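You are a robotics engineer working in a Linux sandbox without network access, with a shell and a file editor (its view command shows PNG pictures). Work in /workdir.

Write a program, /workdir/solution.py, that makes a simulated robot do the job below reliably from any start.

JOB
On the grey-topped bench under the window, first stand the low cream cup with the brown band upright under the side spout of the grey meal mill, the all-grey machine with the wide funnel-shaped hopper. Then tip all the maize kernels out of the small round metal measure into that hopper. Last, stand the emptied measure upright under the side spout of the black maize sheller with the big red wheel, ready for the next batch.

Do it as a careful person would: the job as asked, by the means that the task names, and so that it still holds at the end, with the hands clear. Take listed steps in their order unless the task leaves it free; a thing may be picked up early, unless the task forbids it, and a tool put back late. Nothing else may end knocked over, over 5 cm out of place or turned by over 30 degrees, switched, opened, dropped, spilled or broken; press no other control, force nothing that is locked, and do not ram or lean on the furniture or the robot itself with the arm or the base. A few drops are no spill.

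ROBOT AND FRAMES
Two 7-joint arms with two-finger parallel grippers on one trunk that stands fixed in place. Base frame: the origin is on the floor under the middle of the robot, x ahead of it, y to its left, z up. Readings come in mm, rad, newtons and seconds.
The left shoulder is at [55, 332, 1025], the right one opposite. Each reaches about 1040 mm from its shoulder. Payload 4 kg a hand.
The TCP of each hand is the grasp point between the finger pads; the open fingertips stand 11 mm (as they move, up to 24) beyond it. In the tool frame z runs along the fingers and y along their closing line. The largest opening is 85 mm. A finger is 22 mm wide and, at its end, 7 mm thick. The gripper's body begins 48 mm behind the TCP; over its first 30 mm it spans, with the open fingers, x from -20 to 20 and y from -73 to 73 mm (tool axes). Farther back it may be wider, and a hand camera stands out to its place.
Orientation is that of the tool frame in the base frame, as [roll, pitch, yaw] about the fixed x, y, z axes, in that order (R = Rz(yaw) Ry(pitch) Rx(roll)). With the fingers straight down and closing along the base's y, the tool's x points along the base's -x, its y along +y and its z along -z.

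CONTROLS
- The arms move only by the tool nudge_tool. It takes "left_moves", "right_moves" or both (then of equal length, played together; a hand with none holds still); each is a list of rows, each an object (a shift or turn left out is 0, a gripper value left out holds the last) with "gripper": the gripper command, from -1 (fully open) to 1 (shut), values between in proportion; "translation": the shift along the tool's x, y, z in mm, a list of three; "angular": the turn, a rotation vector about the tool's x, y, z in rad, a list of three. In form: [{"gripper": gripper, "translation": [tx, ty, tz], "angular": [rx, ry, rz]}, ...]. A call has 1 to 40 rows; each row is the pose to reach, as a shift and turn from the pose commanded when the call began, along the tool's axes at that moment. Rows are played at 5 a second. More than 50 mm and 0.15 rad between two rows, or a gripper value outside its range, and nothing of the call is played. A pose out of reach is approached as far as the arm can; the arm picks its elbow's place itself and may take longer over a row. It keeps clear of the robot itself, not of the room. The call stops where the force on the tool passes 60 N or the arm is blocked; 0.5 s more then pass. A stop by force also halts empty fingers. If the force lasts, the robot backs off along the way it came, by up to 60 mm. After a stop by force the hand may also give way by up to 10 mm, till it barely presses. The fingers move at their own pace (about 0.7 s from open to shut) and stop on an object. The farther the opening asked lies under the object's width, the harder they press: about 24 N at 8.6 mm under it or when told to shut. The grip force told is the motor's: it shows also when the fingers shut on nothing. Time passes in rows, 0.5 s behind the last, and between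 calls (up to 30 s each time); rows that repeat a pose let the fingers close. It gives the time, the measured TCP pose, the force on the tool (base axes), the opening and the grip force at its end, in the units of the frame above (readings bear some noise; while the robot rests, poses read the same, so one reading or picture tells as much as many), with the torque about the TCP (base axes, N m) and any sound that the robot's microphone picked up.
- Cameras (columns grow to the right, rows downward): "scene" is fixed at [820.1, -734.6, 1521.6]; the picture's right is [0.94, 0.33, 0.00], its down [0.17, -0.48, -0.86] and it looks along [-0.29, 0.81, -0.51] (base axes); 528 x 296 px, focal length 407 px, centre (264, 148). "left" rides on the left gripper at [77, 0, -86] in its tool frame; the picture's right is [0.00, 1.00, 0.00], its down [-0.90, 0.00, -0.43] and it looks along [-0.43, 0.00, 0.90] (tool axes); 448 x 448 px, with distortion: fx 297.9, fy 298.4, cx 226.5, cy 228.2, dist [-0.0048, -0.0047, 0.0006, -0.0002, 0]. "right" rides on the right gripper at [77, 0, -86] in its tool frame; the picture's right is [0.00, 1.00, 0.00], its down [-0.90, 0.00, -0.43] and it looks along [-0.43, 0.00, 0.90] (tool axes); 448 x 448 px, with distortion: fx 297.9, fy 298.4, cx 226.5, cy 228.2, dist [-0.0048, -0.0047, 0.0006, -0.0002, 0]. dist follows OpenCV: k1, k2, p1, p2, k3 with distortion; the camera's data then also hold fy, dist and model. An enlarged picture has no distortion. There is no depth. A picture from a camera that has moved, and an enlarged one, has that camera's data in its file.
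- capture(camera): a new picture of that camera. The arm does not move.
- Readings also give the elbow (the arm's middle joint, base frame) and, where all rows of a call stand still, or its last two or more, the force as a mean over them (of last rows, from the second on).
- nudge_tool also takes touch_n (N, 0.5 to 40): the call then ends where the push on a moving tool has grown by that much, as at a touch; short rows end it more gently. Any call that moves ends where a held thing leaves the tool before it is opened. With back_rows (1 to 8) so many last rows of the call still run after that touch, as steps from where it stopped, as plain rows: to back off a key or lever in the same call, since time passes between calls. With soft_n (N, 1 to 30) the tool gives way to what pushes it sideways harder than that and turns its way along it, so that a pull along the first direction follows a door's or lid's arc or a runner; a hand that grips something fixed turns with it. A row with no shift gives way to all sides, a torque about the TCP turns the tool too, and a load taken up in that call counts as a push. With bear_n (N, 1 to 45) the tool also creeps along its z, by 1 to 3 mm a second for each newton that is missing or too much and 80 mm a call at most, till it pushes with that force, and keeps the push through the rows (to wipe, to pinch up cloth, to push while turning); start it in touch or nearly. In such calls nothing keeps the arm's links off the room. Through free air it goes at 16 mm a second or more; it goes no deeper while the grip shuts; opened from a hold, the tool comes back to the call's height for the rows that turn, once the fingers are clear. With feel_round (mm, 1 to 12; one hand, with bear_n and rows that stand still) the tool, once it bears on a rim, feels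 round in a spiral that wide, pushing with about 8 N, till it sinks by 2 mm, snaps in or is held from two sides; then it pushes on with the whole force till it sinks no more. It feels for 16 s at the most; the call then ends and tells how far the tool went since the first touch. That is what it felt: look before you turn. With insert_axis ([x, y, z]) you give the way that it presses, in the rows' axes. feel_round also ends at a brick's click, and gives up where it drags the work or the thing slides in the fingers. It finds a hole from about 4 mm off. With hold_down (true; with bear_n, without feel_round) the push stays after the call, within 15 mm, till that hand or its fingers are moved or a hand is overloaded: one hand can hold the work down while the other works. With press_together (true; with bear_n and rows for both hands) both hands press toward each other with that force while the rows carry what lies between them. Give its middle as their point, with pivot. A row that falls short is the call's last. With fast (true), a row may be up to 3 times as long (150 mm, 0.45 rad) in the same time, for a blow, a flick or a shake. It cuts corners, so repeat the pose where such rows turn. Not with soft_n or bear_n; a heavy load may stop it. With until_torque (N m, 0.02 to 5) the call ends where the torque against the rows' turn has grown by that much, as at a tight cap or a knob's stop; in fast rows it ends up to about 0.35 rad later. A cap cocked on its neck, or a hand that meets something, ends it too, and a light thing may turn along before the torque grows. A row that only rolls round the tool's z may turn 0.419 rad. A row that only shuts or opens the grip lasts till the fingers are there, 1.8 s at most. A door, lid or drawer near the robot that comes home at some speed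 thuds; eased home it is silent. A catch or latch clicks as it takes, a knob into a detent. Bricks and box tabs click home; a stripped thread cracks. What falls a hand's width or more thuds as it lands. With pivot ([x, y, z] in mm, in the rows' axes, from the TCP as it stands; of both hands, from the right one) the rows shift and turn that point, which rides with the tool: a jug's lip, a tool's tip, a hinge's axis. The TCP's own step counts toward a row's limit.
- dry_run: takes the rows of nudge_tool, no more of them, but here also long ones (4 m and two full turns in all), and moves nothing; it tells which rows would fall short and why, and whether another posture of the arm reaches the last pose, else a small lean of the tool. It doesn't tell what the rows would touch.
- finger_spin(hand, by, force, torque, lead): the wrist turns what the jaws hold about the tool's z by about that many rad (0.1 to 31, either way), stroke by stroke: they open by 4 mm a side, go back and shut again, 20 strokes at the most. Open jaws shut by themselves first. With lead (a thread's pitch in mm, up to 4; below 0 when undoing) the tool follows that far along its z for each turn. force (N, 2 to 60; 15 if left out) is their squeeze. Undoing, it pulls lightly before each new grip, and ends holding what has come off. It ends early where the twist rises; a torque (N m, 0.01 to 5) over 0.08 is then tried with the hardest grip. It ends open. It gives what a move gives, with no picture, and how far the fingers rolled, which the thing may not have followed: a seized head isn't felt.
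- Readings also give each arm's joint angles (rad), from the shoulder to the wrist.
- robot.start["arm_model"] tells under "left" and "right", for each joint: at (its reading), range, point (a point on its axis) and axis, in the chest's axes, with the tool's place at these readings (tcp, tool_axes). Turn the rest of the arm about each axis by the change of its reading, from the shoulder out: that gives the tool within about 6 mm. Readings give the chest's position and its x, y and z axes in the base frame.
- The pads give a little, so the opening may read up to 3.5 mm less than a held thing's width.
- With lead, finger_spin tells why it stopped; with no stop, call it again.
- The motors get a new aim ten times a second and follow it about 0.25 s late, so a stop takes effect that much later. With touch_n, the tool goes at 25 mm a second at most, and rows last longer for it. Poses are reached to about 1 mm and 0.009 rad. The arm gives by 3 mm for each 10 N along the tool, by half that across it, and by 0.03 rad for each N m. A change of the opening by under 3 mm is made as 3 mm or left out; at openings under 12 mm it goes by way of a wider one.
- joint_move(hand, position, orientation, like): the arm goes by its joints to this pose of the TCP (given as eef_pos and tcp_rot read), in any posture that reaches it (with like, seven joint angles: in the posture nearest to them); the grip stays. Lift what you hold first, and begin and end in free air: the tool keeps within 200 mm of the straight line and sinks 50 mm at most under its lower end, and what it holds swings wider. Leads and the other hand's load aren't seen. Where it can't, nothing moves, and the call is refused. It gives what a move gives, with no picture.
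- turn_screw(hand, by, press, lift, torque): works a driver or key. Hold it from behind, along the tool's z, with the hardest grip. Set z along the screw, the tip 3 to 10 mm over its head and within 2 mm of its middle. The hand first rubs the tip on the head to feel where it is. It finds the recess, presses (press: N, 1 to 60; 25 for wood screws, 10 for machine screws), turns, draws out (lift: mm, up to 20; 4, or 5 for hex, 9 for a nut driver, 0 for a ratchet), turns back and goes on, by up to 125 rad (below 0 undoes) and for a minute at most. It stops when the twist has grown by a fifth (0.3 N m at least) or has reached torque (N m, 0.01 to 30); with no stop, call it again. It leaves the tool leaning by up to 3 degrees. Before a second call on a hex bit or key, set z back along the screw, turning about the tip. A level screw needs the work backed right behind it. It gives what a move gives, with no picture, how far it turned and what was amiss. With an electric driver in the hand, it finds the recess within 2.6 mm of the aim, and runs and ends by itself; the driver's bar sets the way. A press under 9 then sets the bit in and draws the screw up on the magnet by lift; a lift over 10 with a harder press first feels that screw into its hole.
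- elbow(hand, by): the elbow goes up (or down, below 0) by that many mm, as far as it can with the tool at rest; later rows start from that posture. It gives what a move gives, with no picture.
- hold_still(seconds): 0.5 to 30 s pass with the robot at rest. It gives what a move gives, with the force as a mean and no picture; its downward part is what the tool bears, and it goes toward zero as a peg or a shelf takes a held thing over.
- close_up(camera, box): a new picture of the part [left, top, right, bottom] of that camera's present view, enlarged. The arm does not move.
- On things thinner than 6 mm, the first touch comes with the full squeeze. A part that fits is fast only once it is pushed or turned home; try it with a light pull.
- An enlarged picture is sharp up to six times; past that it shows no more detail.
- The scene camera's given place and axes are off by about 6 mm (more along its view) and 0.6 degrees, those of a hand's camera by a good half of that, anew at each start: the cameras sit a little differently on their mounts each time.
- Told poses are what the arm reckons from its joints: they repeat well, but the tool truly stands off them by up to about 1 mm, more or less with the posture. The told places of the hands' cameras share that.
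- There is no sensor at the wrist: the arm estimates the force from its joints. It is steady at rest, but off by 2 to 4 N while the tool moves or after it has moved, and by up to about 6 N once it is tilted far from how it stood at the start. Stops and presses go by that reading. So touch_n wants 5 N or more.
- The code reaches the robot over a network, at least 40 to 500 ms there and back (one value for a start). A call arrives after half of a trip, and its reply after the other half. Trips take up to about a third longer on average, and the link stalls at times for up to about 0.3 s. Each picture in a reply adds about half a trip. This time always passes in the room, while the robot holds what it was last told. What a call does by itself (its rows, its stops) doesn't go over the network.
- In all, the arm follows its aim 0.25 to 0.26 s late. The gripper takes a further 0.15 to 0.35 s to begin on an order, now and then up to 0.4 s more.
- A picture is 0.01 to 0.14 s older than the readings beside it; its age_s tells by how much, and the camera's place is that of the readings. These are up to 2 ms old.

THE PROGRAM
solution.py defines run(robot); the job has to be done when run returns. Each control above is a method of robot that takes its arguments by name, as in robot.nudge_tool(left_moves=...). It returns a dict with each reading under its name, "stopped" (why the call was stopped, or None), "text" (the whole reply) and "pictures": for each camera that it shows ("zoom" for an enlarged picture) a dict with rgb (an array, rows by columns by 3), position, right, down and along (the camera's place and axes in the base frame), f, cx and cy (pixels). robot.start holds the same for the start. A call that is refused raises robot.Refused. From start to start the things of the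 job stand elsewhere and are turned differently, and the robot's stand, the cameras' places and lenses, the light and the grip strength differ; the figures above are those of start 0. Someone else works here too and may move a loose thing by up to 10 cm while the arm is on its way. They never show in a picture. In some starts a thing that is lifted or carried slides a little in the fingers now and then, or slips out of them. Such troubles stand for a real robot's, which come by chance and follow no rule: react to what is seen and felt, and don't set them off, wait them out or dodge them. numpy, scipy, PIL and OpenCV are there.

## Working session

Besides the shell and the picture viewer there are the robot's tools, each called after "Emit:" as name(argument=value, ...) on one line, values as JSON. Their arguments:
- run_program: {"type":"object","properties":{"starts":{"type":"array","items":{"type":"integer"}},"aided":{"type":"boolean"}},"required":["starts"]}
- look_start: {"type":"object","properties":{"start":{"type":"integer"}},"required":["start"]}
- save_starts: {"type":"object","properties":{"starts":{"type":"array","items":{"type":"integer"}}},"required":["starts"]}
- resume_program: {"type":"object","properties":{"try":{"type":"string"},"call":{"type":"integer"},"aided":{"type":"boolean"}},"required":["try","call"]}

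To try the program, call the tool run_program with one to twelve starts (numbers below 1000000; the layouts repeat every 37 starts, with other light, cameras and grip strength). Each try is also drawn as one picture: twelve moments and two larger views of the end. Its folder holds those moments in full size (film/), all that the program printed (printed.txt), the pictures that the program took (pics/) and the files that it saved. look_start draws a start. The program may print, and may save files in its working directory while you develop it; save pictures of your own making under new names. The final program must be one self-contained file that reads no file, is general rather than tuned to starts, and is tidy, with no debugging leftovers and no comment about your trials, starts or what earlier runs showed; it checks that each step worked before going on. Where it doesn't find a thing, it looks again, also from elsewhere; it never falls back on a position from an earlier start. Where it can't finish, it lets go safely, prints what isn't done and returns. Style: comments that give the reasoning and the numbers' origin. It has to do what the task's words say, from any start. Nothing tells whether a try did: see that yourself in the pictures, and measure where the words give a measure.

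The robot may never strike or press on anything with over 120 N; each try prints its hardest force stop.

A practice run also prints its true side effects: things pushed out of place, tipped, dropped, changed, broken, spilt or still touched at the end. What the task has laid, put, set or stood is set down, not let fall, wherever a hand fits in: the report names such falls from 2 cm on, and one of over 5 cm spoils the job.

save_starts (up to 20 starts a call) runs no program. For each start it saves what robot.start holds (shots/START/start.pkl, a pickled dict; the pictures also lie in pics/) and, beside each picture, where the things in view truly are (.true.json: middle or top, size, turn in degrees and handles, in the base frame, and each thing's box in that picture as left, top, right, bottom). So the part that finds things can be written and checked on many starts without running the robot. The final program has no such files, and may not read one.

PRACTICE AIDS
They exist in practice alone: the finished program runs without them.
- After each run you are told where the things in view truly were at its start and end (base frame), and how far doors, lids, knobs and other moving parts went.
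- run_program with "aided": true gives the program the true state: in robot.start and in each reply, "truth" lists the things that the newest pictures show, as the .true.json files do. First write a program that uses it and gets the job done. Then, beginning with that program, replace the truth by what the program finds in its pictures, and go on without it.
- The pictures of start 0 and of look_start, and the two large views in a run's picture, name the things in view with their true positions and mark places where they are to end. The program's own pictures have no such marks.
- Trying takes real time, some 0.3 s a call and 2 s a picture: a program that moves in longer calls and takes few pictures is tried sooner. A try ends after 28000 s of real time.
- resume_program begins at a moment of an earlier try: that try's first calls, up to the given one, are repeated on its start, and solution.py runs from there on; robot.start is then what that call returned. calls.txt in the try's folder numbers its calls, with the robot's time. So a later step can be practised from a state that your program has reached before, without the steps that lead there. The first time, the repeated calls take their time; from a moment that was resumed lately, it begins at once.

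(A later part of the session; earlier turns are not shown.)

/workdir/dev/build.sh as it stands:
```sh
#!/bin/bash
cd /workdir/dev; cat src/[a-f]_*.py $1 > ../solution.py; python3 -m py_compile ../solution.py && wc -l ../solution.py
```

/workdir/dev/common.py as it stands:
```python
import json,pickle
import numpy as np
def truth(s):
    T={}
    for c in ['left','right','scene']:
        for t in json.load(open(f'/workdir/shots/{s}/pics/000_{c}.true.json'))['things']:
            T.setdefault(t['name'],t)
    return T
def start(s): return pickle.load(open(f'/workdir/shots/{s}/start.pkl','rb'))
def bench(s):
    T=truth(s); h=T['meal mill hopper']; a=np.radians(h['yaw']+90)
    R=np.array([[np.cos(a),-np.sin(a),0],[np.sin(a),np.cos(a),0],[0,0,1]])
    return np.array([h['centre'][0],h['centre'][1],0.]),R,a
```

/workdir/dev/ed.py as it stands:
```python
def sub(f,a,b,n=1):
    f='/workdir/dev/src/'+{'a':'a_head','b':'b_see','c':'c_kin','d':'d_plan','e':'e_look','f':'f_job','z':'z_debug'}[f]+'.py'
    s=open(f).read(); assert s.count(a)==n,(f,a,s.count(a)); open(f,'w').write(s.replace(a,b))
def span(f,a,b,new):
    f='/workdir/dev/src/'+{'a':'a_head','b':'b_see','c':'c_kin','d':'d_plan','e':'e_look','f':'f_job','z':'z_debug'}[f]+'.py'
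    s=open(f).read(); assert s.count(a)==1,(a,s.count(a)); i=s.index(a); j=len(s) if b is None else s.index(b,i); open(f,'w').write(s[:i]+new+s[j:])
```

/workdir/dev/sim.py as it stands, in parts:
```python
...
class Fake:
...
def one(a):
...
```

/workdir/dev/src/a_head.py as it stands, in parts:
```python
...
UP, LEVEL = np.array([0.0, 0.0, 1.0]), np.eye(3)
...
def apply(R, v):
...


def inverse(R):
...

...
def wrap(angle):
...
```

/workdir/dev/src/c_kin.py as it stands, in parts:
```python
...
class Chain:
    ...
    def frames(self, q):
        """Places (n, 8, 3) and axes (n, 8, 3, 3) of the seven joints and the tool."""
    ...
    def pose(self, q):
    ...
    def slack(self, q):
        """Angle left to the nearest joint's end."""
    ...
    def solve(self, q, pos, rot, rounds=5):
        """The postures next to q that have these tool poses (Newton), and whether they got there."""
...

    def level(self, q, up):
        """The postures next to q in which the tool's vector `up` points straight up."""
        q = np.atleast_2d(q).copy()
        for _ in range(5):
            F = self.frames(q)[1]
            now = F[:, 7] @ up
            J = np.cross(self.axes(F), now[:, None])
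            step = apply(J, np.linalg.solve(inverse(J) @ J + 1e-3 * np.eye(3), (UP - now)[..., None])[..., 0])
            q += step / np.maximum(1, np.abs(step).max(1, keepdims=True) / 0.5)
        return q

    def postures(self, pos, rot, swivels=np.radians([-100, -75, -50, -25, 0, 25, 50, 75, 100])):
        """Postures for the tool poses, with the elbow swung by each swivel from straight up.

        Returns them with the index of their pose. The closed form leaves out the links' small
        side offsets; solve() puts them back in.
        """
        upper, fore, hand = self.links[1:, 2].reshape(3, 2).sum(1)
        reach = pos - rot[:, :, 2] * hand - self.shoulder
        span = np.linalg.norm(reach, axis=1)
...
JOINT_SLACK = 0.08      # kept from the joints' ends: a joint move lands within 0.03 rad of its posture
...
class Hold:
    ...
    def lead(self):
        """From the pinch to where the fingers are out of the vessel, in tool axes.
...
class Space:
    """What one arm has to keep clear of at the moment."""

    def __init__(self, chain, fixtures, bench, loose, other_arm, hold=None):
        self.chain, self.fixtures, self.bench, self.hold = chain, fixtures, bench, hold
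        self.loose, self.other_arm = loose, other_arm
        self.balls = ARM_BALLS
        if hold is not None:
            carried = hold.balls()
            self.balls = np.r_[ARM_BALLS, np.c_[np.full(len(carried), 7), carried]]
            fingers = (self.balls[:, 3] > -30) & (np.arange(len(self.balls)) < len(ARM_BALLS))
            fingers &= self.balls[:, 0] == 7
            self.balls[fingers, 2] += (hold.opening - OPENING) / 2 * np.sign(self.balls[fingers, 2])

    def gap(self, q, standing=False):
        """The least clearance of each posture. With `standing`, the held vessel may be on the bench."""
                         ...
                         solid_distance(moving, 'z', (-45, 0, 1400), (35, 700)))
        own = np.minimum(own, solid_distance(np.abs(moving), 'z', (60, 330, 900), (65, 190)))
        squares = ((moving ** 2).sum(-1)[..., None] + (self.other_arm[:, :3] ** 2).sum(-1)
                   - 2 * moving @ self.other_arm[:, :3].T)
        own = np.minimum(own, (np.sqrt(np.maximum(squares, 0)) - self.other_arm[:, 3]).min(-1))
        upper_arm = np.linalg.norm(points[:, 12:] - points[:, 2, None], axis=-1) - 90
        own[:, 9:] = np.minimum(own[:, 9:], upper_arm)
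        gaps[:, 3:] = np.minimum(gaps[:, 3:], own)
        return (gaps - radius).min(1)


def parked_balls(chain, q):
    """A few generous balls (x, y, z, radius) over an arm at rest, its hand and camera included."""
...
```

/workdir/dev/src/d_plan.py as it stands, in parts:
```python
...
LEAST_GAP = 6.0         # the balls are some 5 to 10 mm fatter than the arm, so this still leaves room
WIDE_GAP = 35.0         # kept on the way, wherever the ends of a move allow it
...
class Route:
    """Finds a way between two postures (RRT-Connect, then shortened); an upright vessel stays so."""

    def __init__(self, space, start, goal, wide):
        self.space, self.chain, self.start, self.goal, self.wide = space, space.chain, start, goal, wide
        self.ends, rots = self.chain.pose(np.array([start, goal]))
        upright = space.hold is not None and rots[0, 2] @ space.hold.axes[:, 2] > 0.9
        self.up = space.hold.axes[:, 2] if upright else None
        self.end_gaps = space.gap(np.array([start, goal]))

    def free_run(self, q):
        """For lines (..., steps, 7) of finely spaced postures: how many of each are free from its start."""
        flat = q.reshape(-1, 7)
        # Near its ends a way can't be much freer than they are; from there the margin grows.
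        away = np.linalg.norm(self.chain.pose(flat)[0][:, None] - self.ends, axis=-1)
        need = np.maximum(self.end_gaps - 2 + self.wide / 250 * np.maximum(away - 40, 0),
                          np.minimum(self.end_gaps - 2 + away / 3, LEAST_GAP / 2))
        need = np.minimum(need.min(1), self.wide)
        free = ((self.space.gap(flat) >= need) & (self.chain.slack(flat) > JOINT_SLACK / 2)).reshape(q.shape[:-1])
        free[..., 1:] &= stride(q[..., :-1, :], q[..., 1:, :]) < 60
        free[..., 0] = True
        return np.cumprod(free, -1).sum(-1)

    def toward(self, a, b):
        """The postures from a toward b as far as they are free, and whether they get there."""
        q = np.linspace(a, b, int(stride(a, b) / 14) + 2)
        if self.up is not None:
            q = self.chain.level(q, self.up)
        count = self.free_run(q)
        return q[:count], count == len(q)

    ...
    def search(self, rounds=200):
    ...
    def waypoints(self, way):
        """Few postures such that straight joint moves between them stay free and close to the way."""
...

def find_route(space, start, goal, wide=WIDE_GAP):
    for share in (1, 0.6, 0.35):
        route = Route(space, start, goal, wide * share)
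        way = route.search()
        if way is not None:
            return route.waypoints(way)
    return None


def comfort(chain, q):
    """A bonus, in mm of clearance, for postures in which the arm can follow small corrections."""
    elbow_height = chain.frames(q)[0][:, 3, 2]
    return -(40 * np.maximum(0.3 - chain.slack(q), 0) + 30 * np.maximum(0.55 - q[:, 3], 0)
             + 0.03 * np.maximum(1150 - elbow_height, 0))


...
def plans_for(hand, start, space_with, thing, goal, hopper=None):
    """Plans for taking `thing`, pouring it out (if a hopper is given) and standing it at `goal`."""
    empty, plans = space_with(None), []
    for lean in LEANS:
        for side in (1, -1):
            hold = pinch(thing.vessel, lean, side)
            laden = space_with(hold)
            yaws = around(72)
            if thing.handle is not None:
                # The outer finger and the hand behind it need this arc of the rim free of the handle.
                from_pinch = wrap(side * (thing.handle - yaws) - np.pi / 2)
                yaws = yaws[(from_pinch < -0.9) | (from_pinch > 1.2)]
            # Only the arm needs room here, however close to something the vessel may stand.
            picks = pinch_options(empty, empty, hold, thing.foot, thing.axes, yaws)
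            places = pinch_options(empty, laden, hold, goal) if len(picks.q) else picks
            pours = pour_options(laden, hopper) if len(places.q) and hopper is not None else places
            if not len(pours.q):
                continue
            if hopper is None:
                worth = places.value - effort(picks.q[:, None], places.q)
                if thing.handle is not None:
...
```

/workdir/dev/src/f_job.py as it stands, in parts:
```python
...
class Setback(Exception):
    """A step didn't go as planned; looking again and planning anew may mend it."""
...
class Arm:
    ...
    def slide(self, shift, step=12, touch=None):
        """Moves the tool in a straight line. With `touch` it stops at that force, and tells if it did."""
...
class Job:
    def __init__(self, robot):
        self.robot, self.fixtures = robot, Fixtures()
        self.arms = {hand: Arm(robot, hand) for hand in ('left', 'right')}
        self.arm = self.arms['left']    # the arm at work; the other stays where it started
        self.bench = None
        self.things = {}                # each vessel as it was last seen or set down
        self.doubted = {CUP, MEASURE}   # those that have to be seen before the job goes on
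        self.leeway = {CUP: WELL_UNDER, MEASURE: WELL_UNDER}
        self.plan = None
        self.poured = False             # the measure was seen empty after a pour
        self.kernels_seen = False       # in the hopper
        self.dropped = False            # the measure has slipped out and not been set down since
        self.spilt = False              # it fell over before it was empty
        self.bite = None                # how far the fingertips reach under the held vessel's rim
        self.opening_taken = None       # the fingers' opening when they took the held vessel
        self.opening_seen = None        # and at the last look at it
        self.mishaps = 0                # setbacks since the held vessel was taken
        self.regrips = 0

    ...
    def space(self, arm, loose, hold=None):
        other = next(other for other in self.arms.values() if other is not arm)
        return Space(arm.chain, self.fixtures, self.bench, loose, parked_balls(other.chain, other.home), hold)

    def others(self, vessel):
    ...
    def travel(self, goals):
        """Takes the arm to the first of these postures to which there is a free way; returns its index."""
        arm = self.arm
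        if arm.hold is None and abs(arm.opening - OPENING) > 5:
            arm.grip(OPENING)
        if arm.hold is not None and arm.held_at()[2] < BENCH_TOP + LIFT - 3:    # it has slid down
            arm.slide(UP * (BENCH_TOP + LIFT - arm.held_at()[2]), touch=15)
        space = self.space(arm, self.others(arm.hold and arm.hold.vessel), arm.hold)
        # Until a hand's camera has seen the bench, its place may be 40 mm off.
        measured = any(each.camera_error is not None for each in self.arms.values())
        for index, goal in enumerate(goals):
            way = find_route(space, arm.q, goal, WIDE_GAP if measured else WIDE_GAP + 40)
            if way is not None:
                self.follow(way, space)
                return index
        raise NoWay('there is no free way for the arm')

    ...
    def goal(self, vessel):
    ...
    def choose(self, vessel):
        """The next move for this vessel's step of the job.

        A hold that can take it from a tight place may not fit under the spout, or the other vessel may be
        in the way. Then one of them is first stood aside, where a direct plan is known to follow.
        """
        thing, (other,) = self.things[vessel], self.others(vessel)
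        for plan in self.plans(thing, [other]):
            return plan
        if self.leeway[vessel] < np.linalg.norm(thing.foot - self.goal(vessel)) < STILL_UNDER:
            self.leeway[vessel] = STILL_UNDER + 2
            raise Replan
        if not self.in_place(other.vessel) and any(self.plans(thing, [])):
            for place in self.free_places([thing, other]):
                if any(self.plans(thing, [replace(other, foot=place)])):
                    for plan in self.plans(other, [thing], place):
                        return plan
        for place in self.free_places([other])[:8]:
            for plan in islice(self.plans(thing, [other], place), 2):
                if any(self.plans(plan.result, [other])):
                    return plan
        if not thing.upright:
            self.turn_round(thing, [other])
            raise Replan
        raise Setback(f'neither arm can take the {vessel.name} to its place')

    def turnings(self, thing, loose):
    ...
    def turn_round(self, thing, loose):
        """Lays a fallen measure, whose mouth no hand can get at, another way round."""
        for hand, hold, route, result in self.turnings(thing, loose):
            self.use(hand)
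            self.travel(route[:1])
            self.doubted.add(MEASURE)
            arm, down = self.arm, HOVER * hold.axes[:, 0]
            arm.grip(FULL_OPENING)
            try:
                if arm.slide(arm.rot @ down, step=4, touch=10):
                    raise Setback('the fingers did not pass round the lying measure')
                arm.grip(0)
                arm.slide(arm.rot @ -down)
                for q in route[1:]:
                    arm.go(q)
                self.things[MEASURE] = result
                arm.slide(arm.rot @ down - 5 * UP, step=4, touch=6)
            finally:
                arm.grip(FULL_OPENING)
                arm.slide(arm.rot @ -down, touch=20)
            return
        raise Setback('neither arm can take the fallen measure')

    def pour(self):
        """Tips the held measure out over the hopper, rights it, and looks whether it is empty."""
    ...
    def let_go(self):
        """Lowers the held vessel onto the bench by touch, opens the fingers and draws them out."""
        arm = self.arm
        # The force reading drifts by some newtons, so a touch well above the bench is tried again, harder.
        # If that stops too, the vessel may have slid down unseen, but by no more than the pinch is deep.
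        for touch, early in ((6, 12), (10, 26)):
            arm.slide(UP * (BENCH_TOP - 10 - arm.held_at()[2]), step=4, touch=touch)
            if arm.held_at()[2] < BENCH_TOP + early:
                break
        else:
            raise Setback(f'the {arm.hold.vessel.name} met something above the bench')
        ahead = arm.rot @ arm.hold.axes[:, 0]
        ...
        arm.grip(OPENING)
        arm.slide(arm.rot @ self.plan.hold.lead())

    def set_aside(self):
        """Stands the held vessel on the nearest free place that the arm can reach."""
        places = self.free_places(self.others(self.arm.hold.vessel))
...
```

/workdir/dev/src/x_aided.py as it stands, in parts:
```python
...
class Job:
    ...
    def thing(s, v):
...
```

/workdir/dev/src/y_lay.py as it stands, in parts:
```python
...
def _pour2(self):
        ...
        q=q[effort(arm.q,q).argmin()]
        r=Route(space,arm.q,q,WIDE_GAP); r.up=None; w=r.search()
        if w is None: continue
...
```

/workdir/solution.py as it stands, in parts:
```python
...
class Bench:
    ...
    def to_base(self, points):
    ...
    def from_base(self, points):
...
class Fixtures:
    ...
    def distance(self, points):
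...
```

```bash
cd /workdir/dev; cp -r src src_bak3; cat > e1.py <<'E'
from ed import *
span('c','    def level(self, q, up):','    def postures(','''    def level(self, q, up, ceiling):
        """The postures next to q in which the tool's vector `up` points straight up, under the ceiling."""
        q = np.atleast_2d(q).copy()
        for _ in range(5):
            P, F = self.frames(q)
            now, axes, excess = F[:, 7] @ up, self.axes(F), np.maximum(P[:, 7, 2:] - ceiling, 0)
            rises = np.cross(axes, P[:, 7:] - P[:, :7])[..., 2:] * (excess[:, None] > 0)
            J, error = np.dstack([np.cross(axes, now[:, None]), rises / 300]), np.c_[UP - now, -excess / 300]
            step = apply(J, np.linalg.solve(inverse(J) @ J + 1e-3 * np.eye(4), error[..., None])[..., 0])
            q += step / np.maximum(1, np.abs(step).max(1, keepdims=True) / 0.5)
        return q

''')
sub('d','''    """Finds a way between two postures (RRT-Connect, then shortened); an upright vessel stays so."""

    def __init__(self, space, start, goal, wide):
''','''    """Finds a way between two postures (RRT-Connect, then shortened).

    An upright vessel stays so, and rises no more than `rise` over the way's higher end.
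    """

    def __init__(self, space, start, goal, wide, rise):
''')
sub('d','''        self.end_gaps = space.gap(np.array([start, goal]))
''','''        self.end_gaps, self.ceiling = space.gap(np.array([start, goal])), self.ends[:, 2].max() + rise
''')
sub('d','''        away = np.linalg.norm(self.chain.pose(flat)[0][:, None] - self.ends, axis=-1)
''','''        tcp = self.chain.pose(flat)[0]
        away = np.linalg.norm(tcp[:, None] - self.ends, axis=-1)
''')
sub('d','''        free = ((self.space.gap(flat) >= need) & (self.chain.slack(flat) > JOINT_SLACK / 2)).reshape(q.shape[:-1])
''','''        free = (self.space.gap(flat) >= need) & (self.chain.slack(flat) > JOINT_SLACK / 2)
        free = (free & (tcp[:, 2] < self.ceiling + 10)).reshape(q.shape[:-1])
''')
sub('d','self.chain.level(q, self.up)','self.chain.level(q, self.up, self.ceiling)')
span('d','def find_route(','def comfort(','''def find_route(space, start, goal, wide=WIDE_GAP, low=False):
    """Waypoints to the goal with as much room as can be had, or None; with `low`, first near the bench."""
    for share, rise in [(1, 25), (0.6, 25), (0.6, 80)] * low + [(1, np.inf), (0.6, np.inf), (0.35, np.inf)]:
        route = Route(space, start, goal, wide * share, rise)
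        way = route.search()
        if way is not None:
            return route.waypoints(way)
    return None


''')
sub('f',"WIDE_GAP if measured else WIDE_GAP + 40)","WIDE_GAP if measured else WIDE_GAP + 40, low=arm.hold is not None)")
E
python3 e1.py; sed -i 's/Route(space,arm.q,q,WIDE_GAP)/Route(space,arm.q,q,WIDE_GAP,np.inf)/' src/y_lay.py; ./build.sh src/z_debug.py; cp sim_all.txt sim_old.txt; timeout 570 python3 sim.py > sim_all.txt; paste <(cut -d' ' -f1-6 sim_old.txt) <(cut -d' ' -f3-6 sim_all.txt) | tr -s ' \t' ' '
```

```text
1721 ../solution.py
0 cpu24 T228 z[209, 367] cpu38 T226 z[315, 367]
1 cpu19 T239 z[340, 367] cpu31 T225 z[280, 367]
2 cpu14 T198 z[81, 367] cpu16 T197 z[43, 367]
3 cpu11 T176 z[95, 367] cpu13 T171 z[43, 367]
4 cpu12 T173 z[38, 367] cpu13 T175 z[33, 367]
5 cpu12 T200 z[322, 367] cpu19 T205 z[267, 367]
6 cpu14 T201 z[155, 367] cpu24 T203 z[362, 367]
7 cpu11 T195 z[92, 367] cpu16 T208 z[32, 367]
8 cpu11 T198 z[330, 367] cpu17 T189 z[37, 367]
9 cpu12 T194 z[178, 367] cpu17 T199 z[43, 367]
10 cpu22 T251 z[158, 367] cpu28 T248 z[148, 367]
11 cpu13 T188 z[20, 367] cpu13 T173 z[20, 367]
12 cpu14 T213 z[329, 367] cpu26 T213 z[305, 367]
13 cpu12 T208 z[316, 367] cpu20 T205 z[340, 367]
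14 cpu10 T176 z[18, 367] cpu11 T175 z[18, 367]
15 cpu11 T173 z[24, 367] cpu13 T185 z[21, 367]
16 cpu25 T300 z[282, 367] cpu35 T290 z[191, 367]
17 cpu18 T199 z[92, 367] cpu22 T205 z[41, 367]
18 cpu10 T168 z[18, 367] cpu13 T168 z[31, 367]
19 cpu11 T167 z[23, 367] cpu13 T186 z[23, 367]
20 cpu30 T248 z[217, 367] cpu33 T241 z[224, 367]
21 cpu12 T209 z[347, 367] cpu16 T193 z[43, 367]
22 cpu11 T213 z[134, 367] cpu17 T227 z[92, 367]
23 cpu18 T259 z[308, 367] cpu28 T257 z[292, 367]
24 cpu24 T293 z[273, 367] cpu30 T304 z[134, 367]
25 cpu21 T212 z[203, 367] cpu27 T215 z[204, 367]
26 cpu13 T194 z[109, 367] cpu16 T206 z[43, 367]
27 cpu12 T172 z[132, 367] cpu14 T172 z[43, 367]
28 cpu12 T193 z[130, 367] cpu18 T186 z[98, 367]
29 cpu55 T325 z[367, 340] cpu62 T322 z[367, 316]
30 cpu8 T197 z[28, 367] cpu9 T200 z[22, 367]
31 cpu20 T185 z[146, 367] cpu23 T194 z[81, 367]
32 cpu22 T211 z[266, 367] cpu30 T199 z[201, 367]
33 cpu15 T188 z[310, 367] cpu19 T189 z[168, 367]
34 cpu13 T188 z[150, 367] cpu19 T187 z[137, 367]
35 cpu14 T205 z[150, 367] cpu12 T201 z[39, 367]
36 cpu12 T187 z[188, 367] cpu20 T190 z[181, 367]
```

```bash
cd /workdir/dev; cat > simx.py <<'E'
import sim; from sim import *
_i=Fake.__init__
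def init(s,n,ns,mover,slip,seed):
    _i(s,n,ns,mover,slip,seed); rng=np.random.default_rng(n)
    # vessels from another layout with the same turn of the bench, jittered
    same=[k for k in range(37) if abs(bench(k)[2]-s.B.yaw)<.1]
    while 1:
        k=rng.choice(same); T=truth(k); o,R,a=bench(k); B=ns['Bench'](o[0],o[1],a)
        P=[B.from_base(T[x]['centre'][:2]+[800])+np.r_[rng.normal(0,25,2),0] for x in('cider cup','maize measure')]; h=rng.uniform(-np.pi,np.pi)
        if all(s.fx.distance(p+(0,0,30))>62 and 50<p[0]<362 for p in P) and np.linalg.norm(P[0]-P[1])>125: break
    s.foot={'cup':s.B.to_base(P[0]),'measure':s.B.to_base(P[1])}; s.handle=h; s.info=f'B{s.B.x:.0f},{s.B.y:.0f},{np.degrees(s.B.yaw):.0f} c{P[0][:2].round()} h{np.degrees(h-s.B.yaw):.0f} m{P[1][:2].round()}'; INFO[n]=s.info
INFO={}; Fake.__init__=init
def two(a):
    r=one(a); return r+(' '+INFO[a[0]] if 'FAIL' in r or 'Setback' in r or '-v' in a[1] else '')
if __name__=='__main__':
    opt=[a for a in sys.argv[1:] if a[0]=='-']; S=[int(a) for a in sys.argv[1:] if a[0]!='-']
    for l in Pool(2).imap(two,[(n,opt) for n in S]): print(l,flush=True)
E
cp ../solution.py /tmp/sol_x.py; (python3 simx.py $(seq 100 173) > simx.txt 2>&1 &); sleep 578; wc -l simx.txt
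```

```text
43 simx.txt
```

```bash
cd /workdir/dev; for i in $(seq 57); do [ $(wc -l < simx.txt) -ge 74 ] && break; sleep 10; done; wc -l simx.txt; grep -E "FAIL|CRASH|Setback" simx.txt | sed 's/\(Setback: [^;]*; \)\1*/\1/g' | cut -c1-330
```

```text
74 simx.txt
105 FAIL cpu55 T161 z[] Setback: neither arm can take the cup to its place.; Not done: stand the cup under the spout of the mill; tip the B700,0,0 c[125. 290.] h-106 m[254. 180.]
153 FAIL cpu22 T125 z[] Setback: neither arm can take the cup to its place.; Not done: stand the cup under the spout of the mill; tip the B750,-50,0 c[317. 158.] h162 m[146. 204.]
```

```bash
cd /workdir/dev; cat > q24.py <<'E'
from simx import *
for n in map(int,sys.argv[1:]):
    ns={'__name__':'__main__'}; exec(SRC,ns); f=Fake(n,ns,0,0,n); J=ns['Job'](f); J.bench=f.B; C,M=ns['CUP'],ns['MEASURE']; print(INFO[n])
    t=ns['Placed'](C,f.foot['cup'],f.handle); m=ns['Placed'](M,f.foot['measure']); ns['LEAST_GAP']=-30
    for h,arm in J.arms.items():
      for loose in ([m],[]):
        o=[]
        for lean in ns['LEANS']:
          for side in (1,-1):
            H=ns['pinch'](C,lean,side); e=J.space(arm,loose); y=ns['around'](72); fp=ns['wrap'](side*(t.handle-y)-np.pi/2)
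            a=ns['pinch_options'](e,e,H,t.foot,yaws=y[(fp<-.9)|(fp>1.2)]); b=ns['pinch_options'](e,e,H,t.foot); c=ns['pinch_options'](e,J.space(arm,loose,H),H,J.goal(C))
            g=lambda x:f'{x.gap.max():.0f}' if len(x.q) else '-'
            if len(b.q): o.append(f'{np.degrees(lean):.0f}{"+" if side>0 else "-"}:{g(a)}/{g(b)}/{g(c)}')
        print(h,len(loose),*o)
E
python3 q24.py 105 153
```

```text
B700,0,0 c[125. 290.] h-106 m[254. 180.]
left 1 5+:-13/-6/-19 5-:-18/12/-23 20+:-9/-9/-20 20-:-/34/-11 35+:2/2/1 35-:-/27/0 48+:3/3/8 48-:-/3/9 56+:-7/-7/13 56-:-/-6/13 63+:-4/-4/15 63-:-/-2/16 70+:-20/-20/15 70-:-/1/15
left 0 5+:-13/-6/-19 5-:-18/12/-23 20+:-9/-9/-20 20-:-/34/-11 35+:2/2/1 35-:-/27/0 48+:3/3/8 48-:-/3/9 56+:-7/-7/13 56-:-/-6/13 63+:-4/-4/15 63-:-/-2/16 70+:-20/-20/15 70-:-/1/15
right 1 56+:-19/-19/15 56-:-/-6/13 63+:-18/-18/15 63-:-/-2/16 70+:-20/-20/15 70-:-/1/15
right 0 56+:-19/-19/15 56-:-/-6/13 63+:-18/-18/15 63-:-/-2/16 70+:-20/-20/15 70-:-/1/15
B750,-50,0 c[317. 158.] h162 m[146. 204.]
left 1
left 0
right 1
right 0
```

```bash
cd /workdir/dev; cat > e1.py <<'E'
from ed import *
sub('d','''                # The outer finger and the hand behind it need this arc of the rim free of the handle.
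                from_pinch = wrap(side * (thing.handle - yaws) - np.pi / 2)
                yaws = yaws[(from_pinch < -0.9) | (from_pinch > 1.2)]
''','''                # The outer finger needs an arc of the rim free of the handle; the flatter it lies, the longer.
                ahead, behind = (np.interp(lean, np.radians([30, 56]), (0.65, arc)) for arc in (0.9, 1.2))
                from_pinch = wrap(side * (thing.handle - yaws) - np.pi / 2)
                yaws = yaws[(from_pinch < -ahead) | (from_pinch > behind)]
''')
sub('c','''    """What one arm has to keep clear of at the moment."""

    def __init__(self, chain, fixtures, bench, loose, other_arm, hold=None):
        self.chain, self.fixtures, self.bench, self.hold = chain, fixtures, bench, hold
        self.loose, self.other_arm = loose, other_arm
''','''    """What one arm has to keep clear of at the moment; `leniency` is added to every clearance."""

    def __init__(self, chain, fixtures, bench, loose, other_arm, hold=None, leniency=0):
        self.chain, self.fixtures, self.bench, self.hold = chain, fixtures, bench, hold
        self.loose, self.other_arm, self.leniency = loose, other_arm, leniency
''')
sub('c',"        return (gaps - radius).min(1)\n","        return (gaps - radius).min(1) + self.leniency\n")
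sub('f','''        return Space(arm.chain, self.fixtures, self.bench, loose, parked_balls(other.chain, other.home), hold)
''','''        parked = parked_balls(other.chain, other.home)
        return Space(arm.chain, self.fixtures, self.bench, loose, parked, hold, self.leniency)
''')
sub('f','''        self.plan = None
''','''        self.leniency = 0               # mm of the usual clearance that are given up for want of any plan
        self.plan = None
''')
sub('f','''        if not thing.upright:
            self.turn_round(thing, [other])
            raise Replan
        raise Setback(f'neither arm can take the {vessel.name} to its place')
''','''        if not thing.upright and self.turn_round(thing, [other]):
            raise Replan
        if not self.leniency:
            self.leniency = LEAST_GAP
            raise Replan
        raise Setback(f'neither arm can take the {vessel.name} to its place')
''')
sub('f','''        """Lays a fallen measure, whose mouth no hand can get at, another way round."""''','''        """Lays a fallen measure, whose mouth no hand can get at, another way round; tells if it could."""''')
sub('f','''            return
        raise Setback('neither arm can take the fallen measure')
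''','''            return True
        return False
''')
sub('f','''        arm.slide(arm.rot @ self.plan.hold.lead())

''','''        arm.slide(arm.rot @ self.plan.hold.lead())
        self.leniency = 0

''')
E
python3 e1.py; ./build.sh src/z_debug.py; timeout 570 python3 simx.py 105 153 | sed 's/\(Setback: [^;]*; \)\1*/\1/g' | cut -c1-300;  timeout 400 python3 sim.py 24 29 7 20 0 16
```

```text
1727 ../solution.py
105  cpu26 T212 z[66, 367] l 36 to [105, 125] 23; l 63 43; meas l 56 59
153 FAIL cpu21 T125 z[] Setback: neither arm can take the cup to its place.; Not done: stand the cup under the spout of the mill; tip the B750,-50,0 c[317. 158.] h162 m[146. 204.]
24  cpu29 T304 z[134, 367] l 36 to [170, 60] 49; r 57 43; meas l 70 29
29  cpu59 T322 z[367, 316] meas r 35 to [170, -5] 49; l 57 37; meas r 56 61
7  cpu15 T208 z[32, 367] l 70 12; meas l 48 52
20  cpu29 T241 z[224, 367] r 70 0; meas r 56 53
0  cpu36 T226 z[315, 367] l 57 43; meas l 20 to [170, 125] 52; meas l 48 60
16  cpu32 T290 z[191, 367] r 63 38; meas l 20 to [170, 125] 40; meas l 56 59
```

```bash
cd /workdir/dev; ls; cat build.sh; wc -l src/*.py ../solution.py; ls ../ | head -30
```

```text
aided_v1.py
build.sh
common.py
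data.pkl
e1.py
ed.py
env.py
fake.py
inhand.pkl
kin.py
lg.py
lib0.py
m.png
m2.png
mont.py
ov.py
p1.py
p10.py
p11.py
p2.py
p3.py
p4.py
p5.py
p6.py
p7.py
p8.py
p9.py
q1.py
q10.py
q11.py
q12.py
q13.py
q14.py
q15.py
q16.py
q17.py
q18.py
q19.py
q2.py
q20.py
q21.py
q22.py
q23.py
q24.py
q3.py
q4.py
q5.py
q6.py
q7.py
q8.py
q9.py
rect.py
res.py
s5.py
sim.py
sim_all.txt
sim_old.txt
simx.py
simx.txt
solids.py
src
src_bak1
src_bak2
src_bak3
study.py
study2.py
study3.py
study4.py
survey.pkl
t1.py
t2.py
t3.py
tab.py
#!/bin/bash
cd /workdir/dev; cat src/[a-f]_*.py $1 > ../solution.py; python3 -m py_compile ../solution.py && wc -l ../solution.py
   131 src/a_head.py
   325 src/b_see.py
   277 src/c_kin.py
   307 src/d_plan.py
    27 src/e_look.py
   612 src/f_job.py
    97 src/x_aided.py
    23 src/x_survey.py
    29 src/y_lay.py
    48 src/z_debug.py
  1727 ../solution.py
  3603 total
__pycache__
dev
pics
runs
shots
solution.py
start0
```

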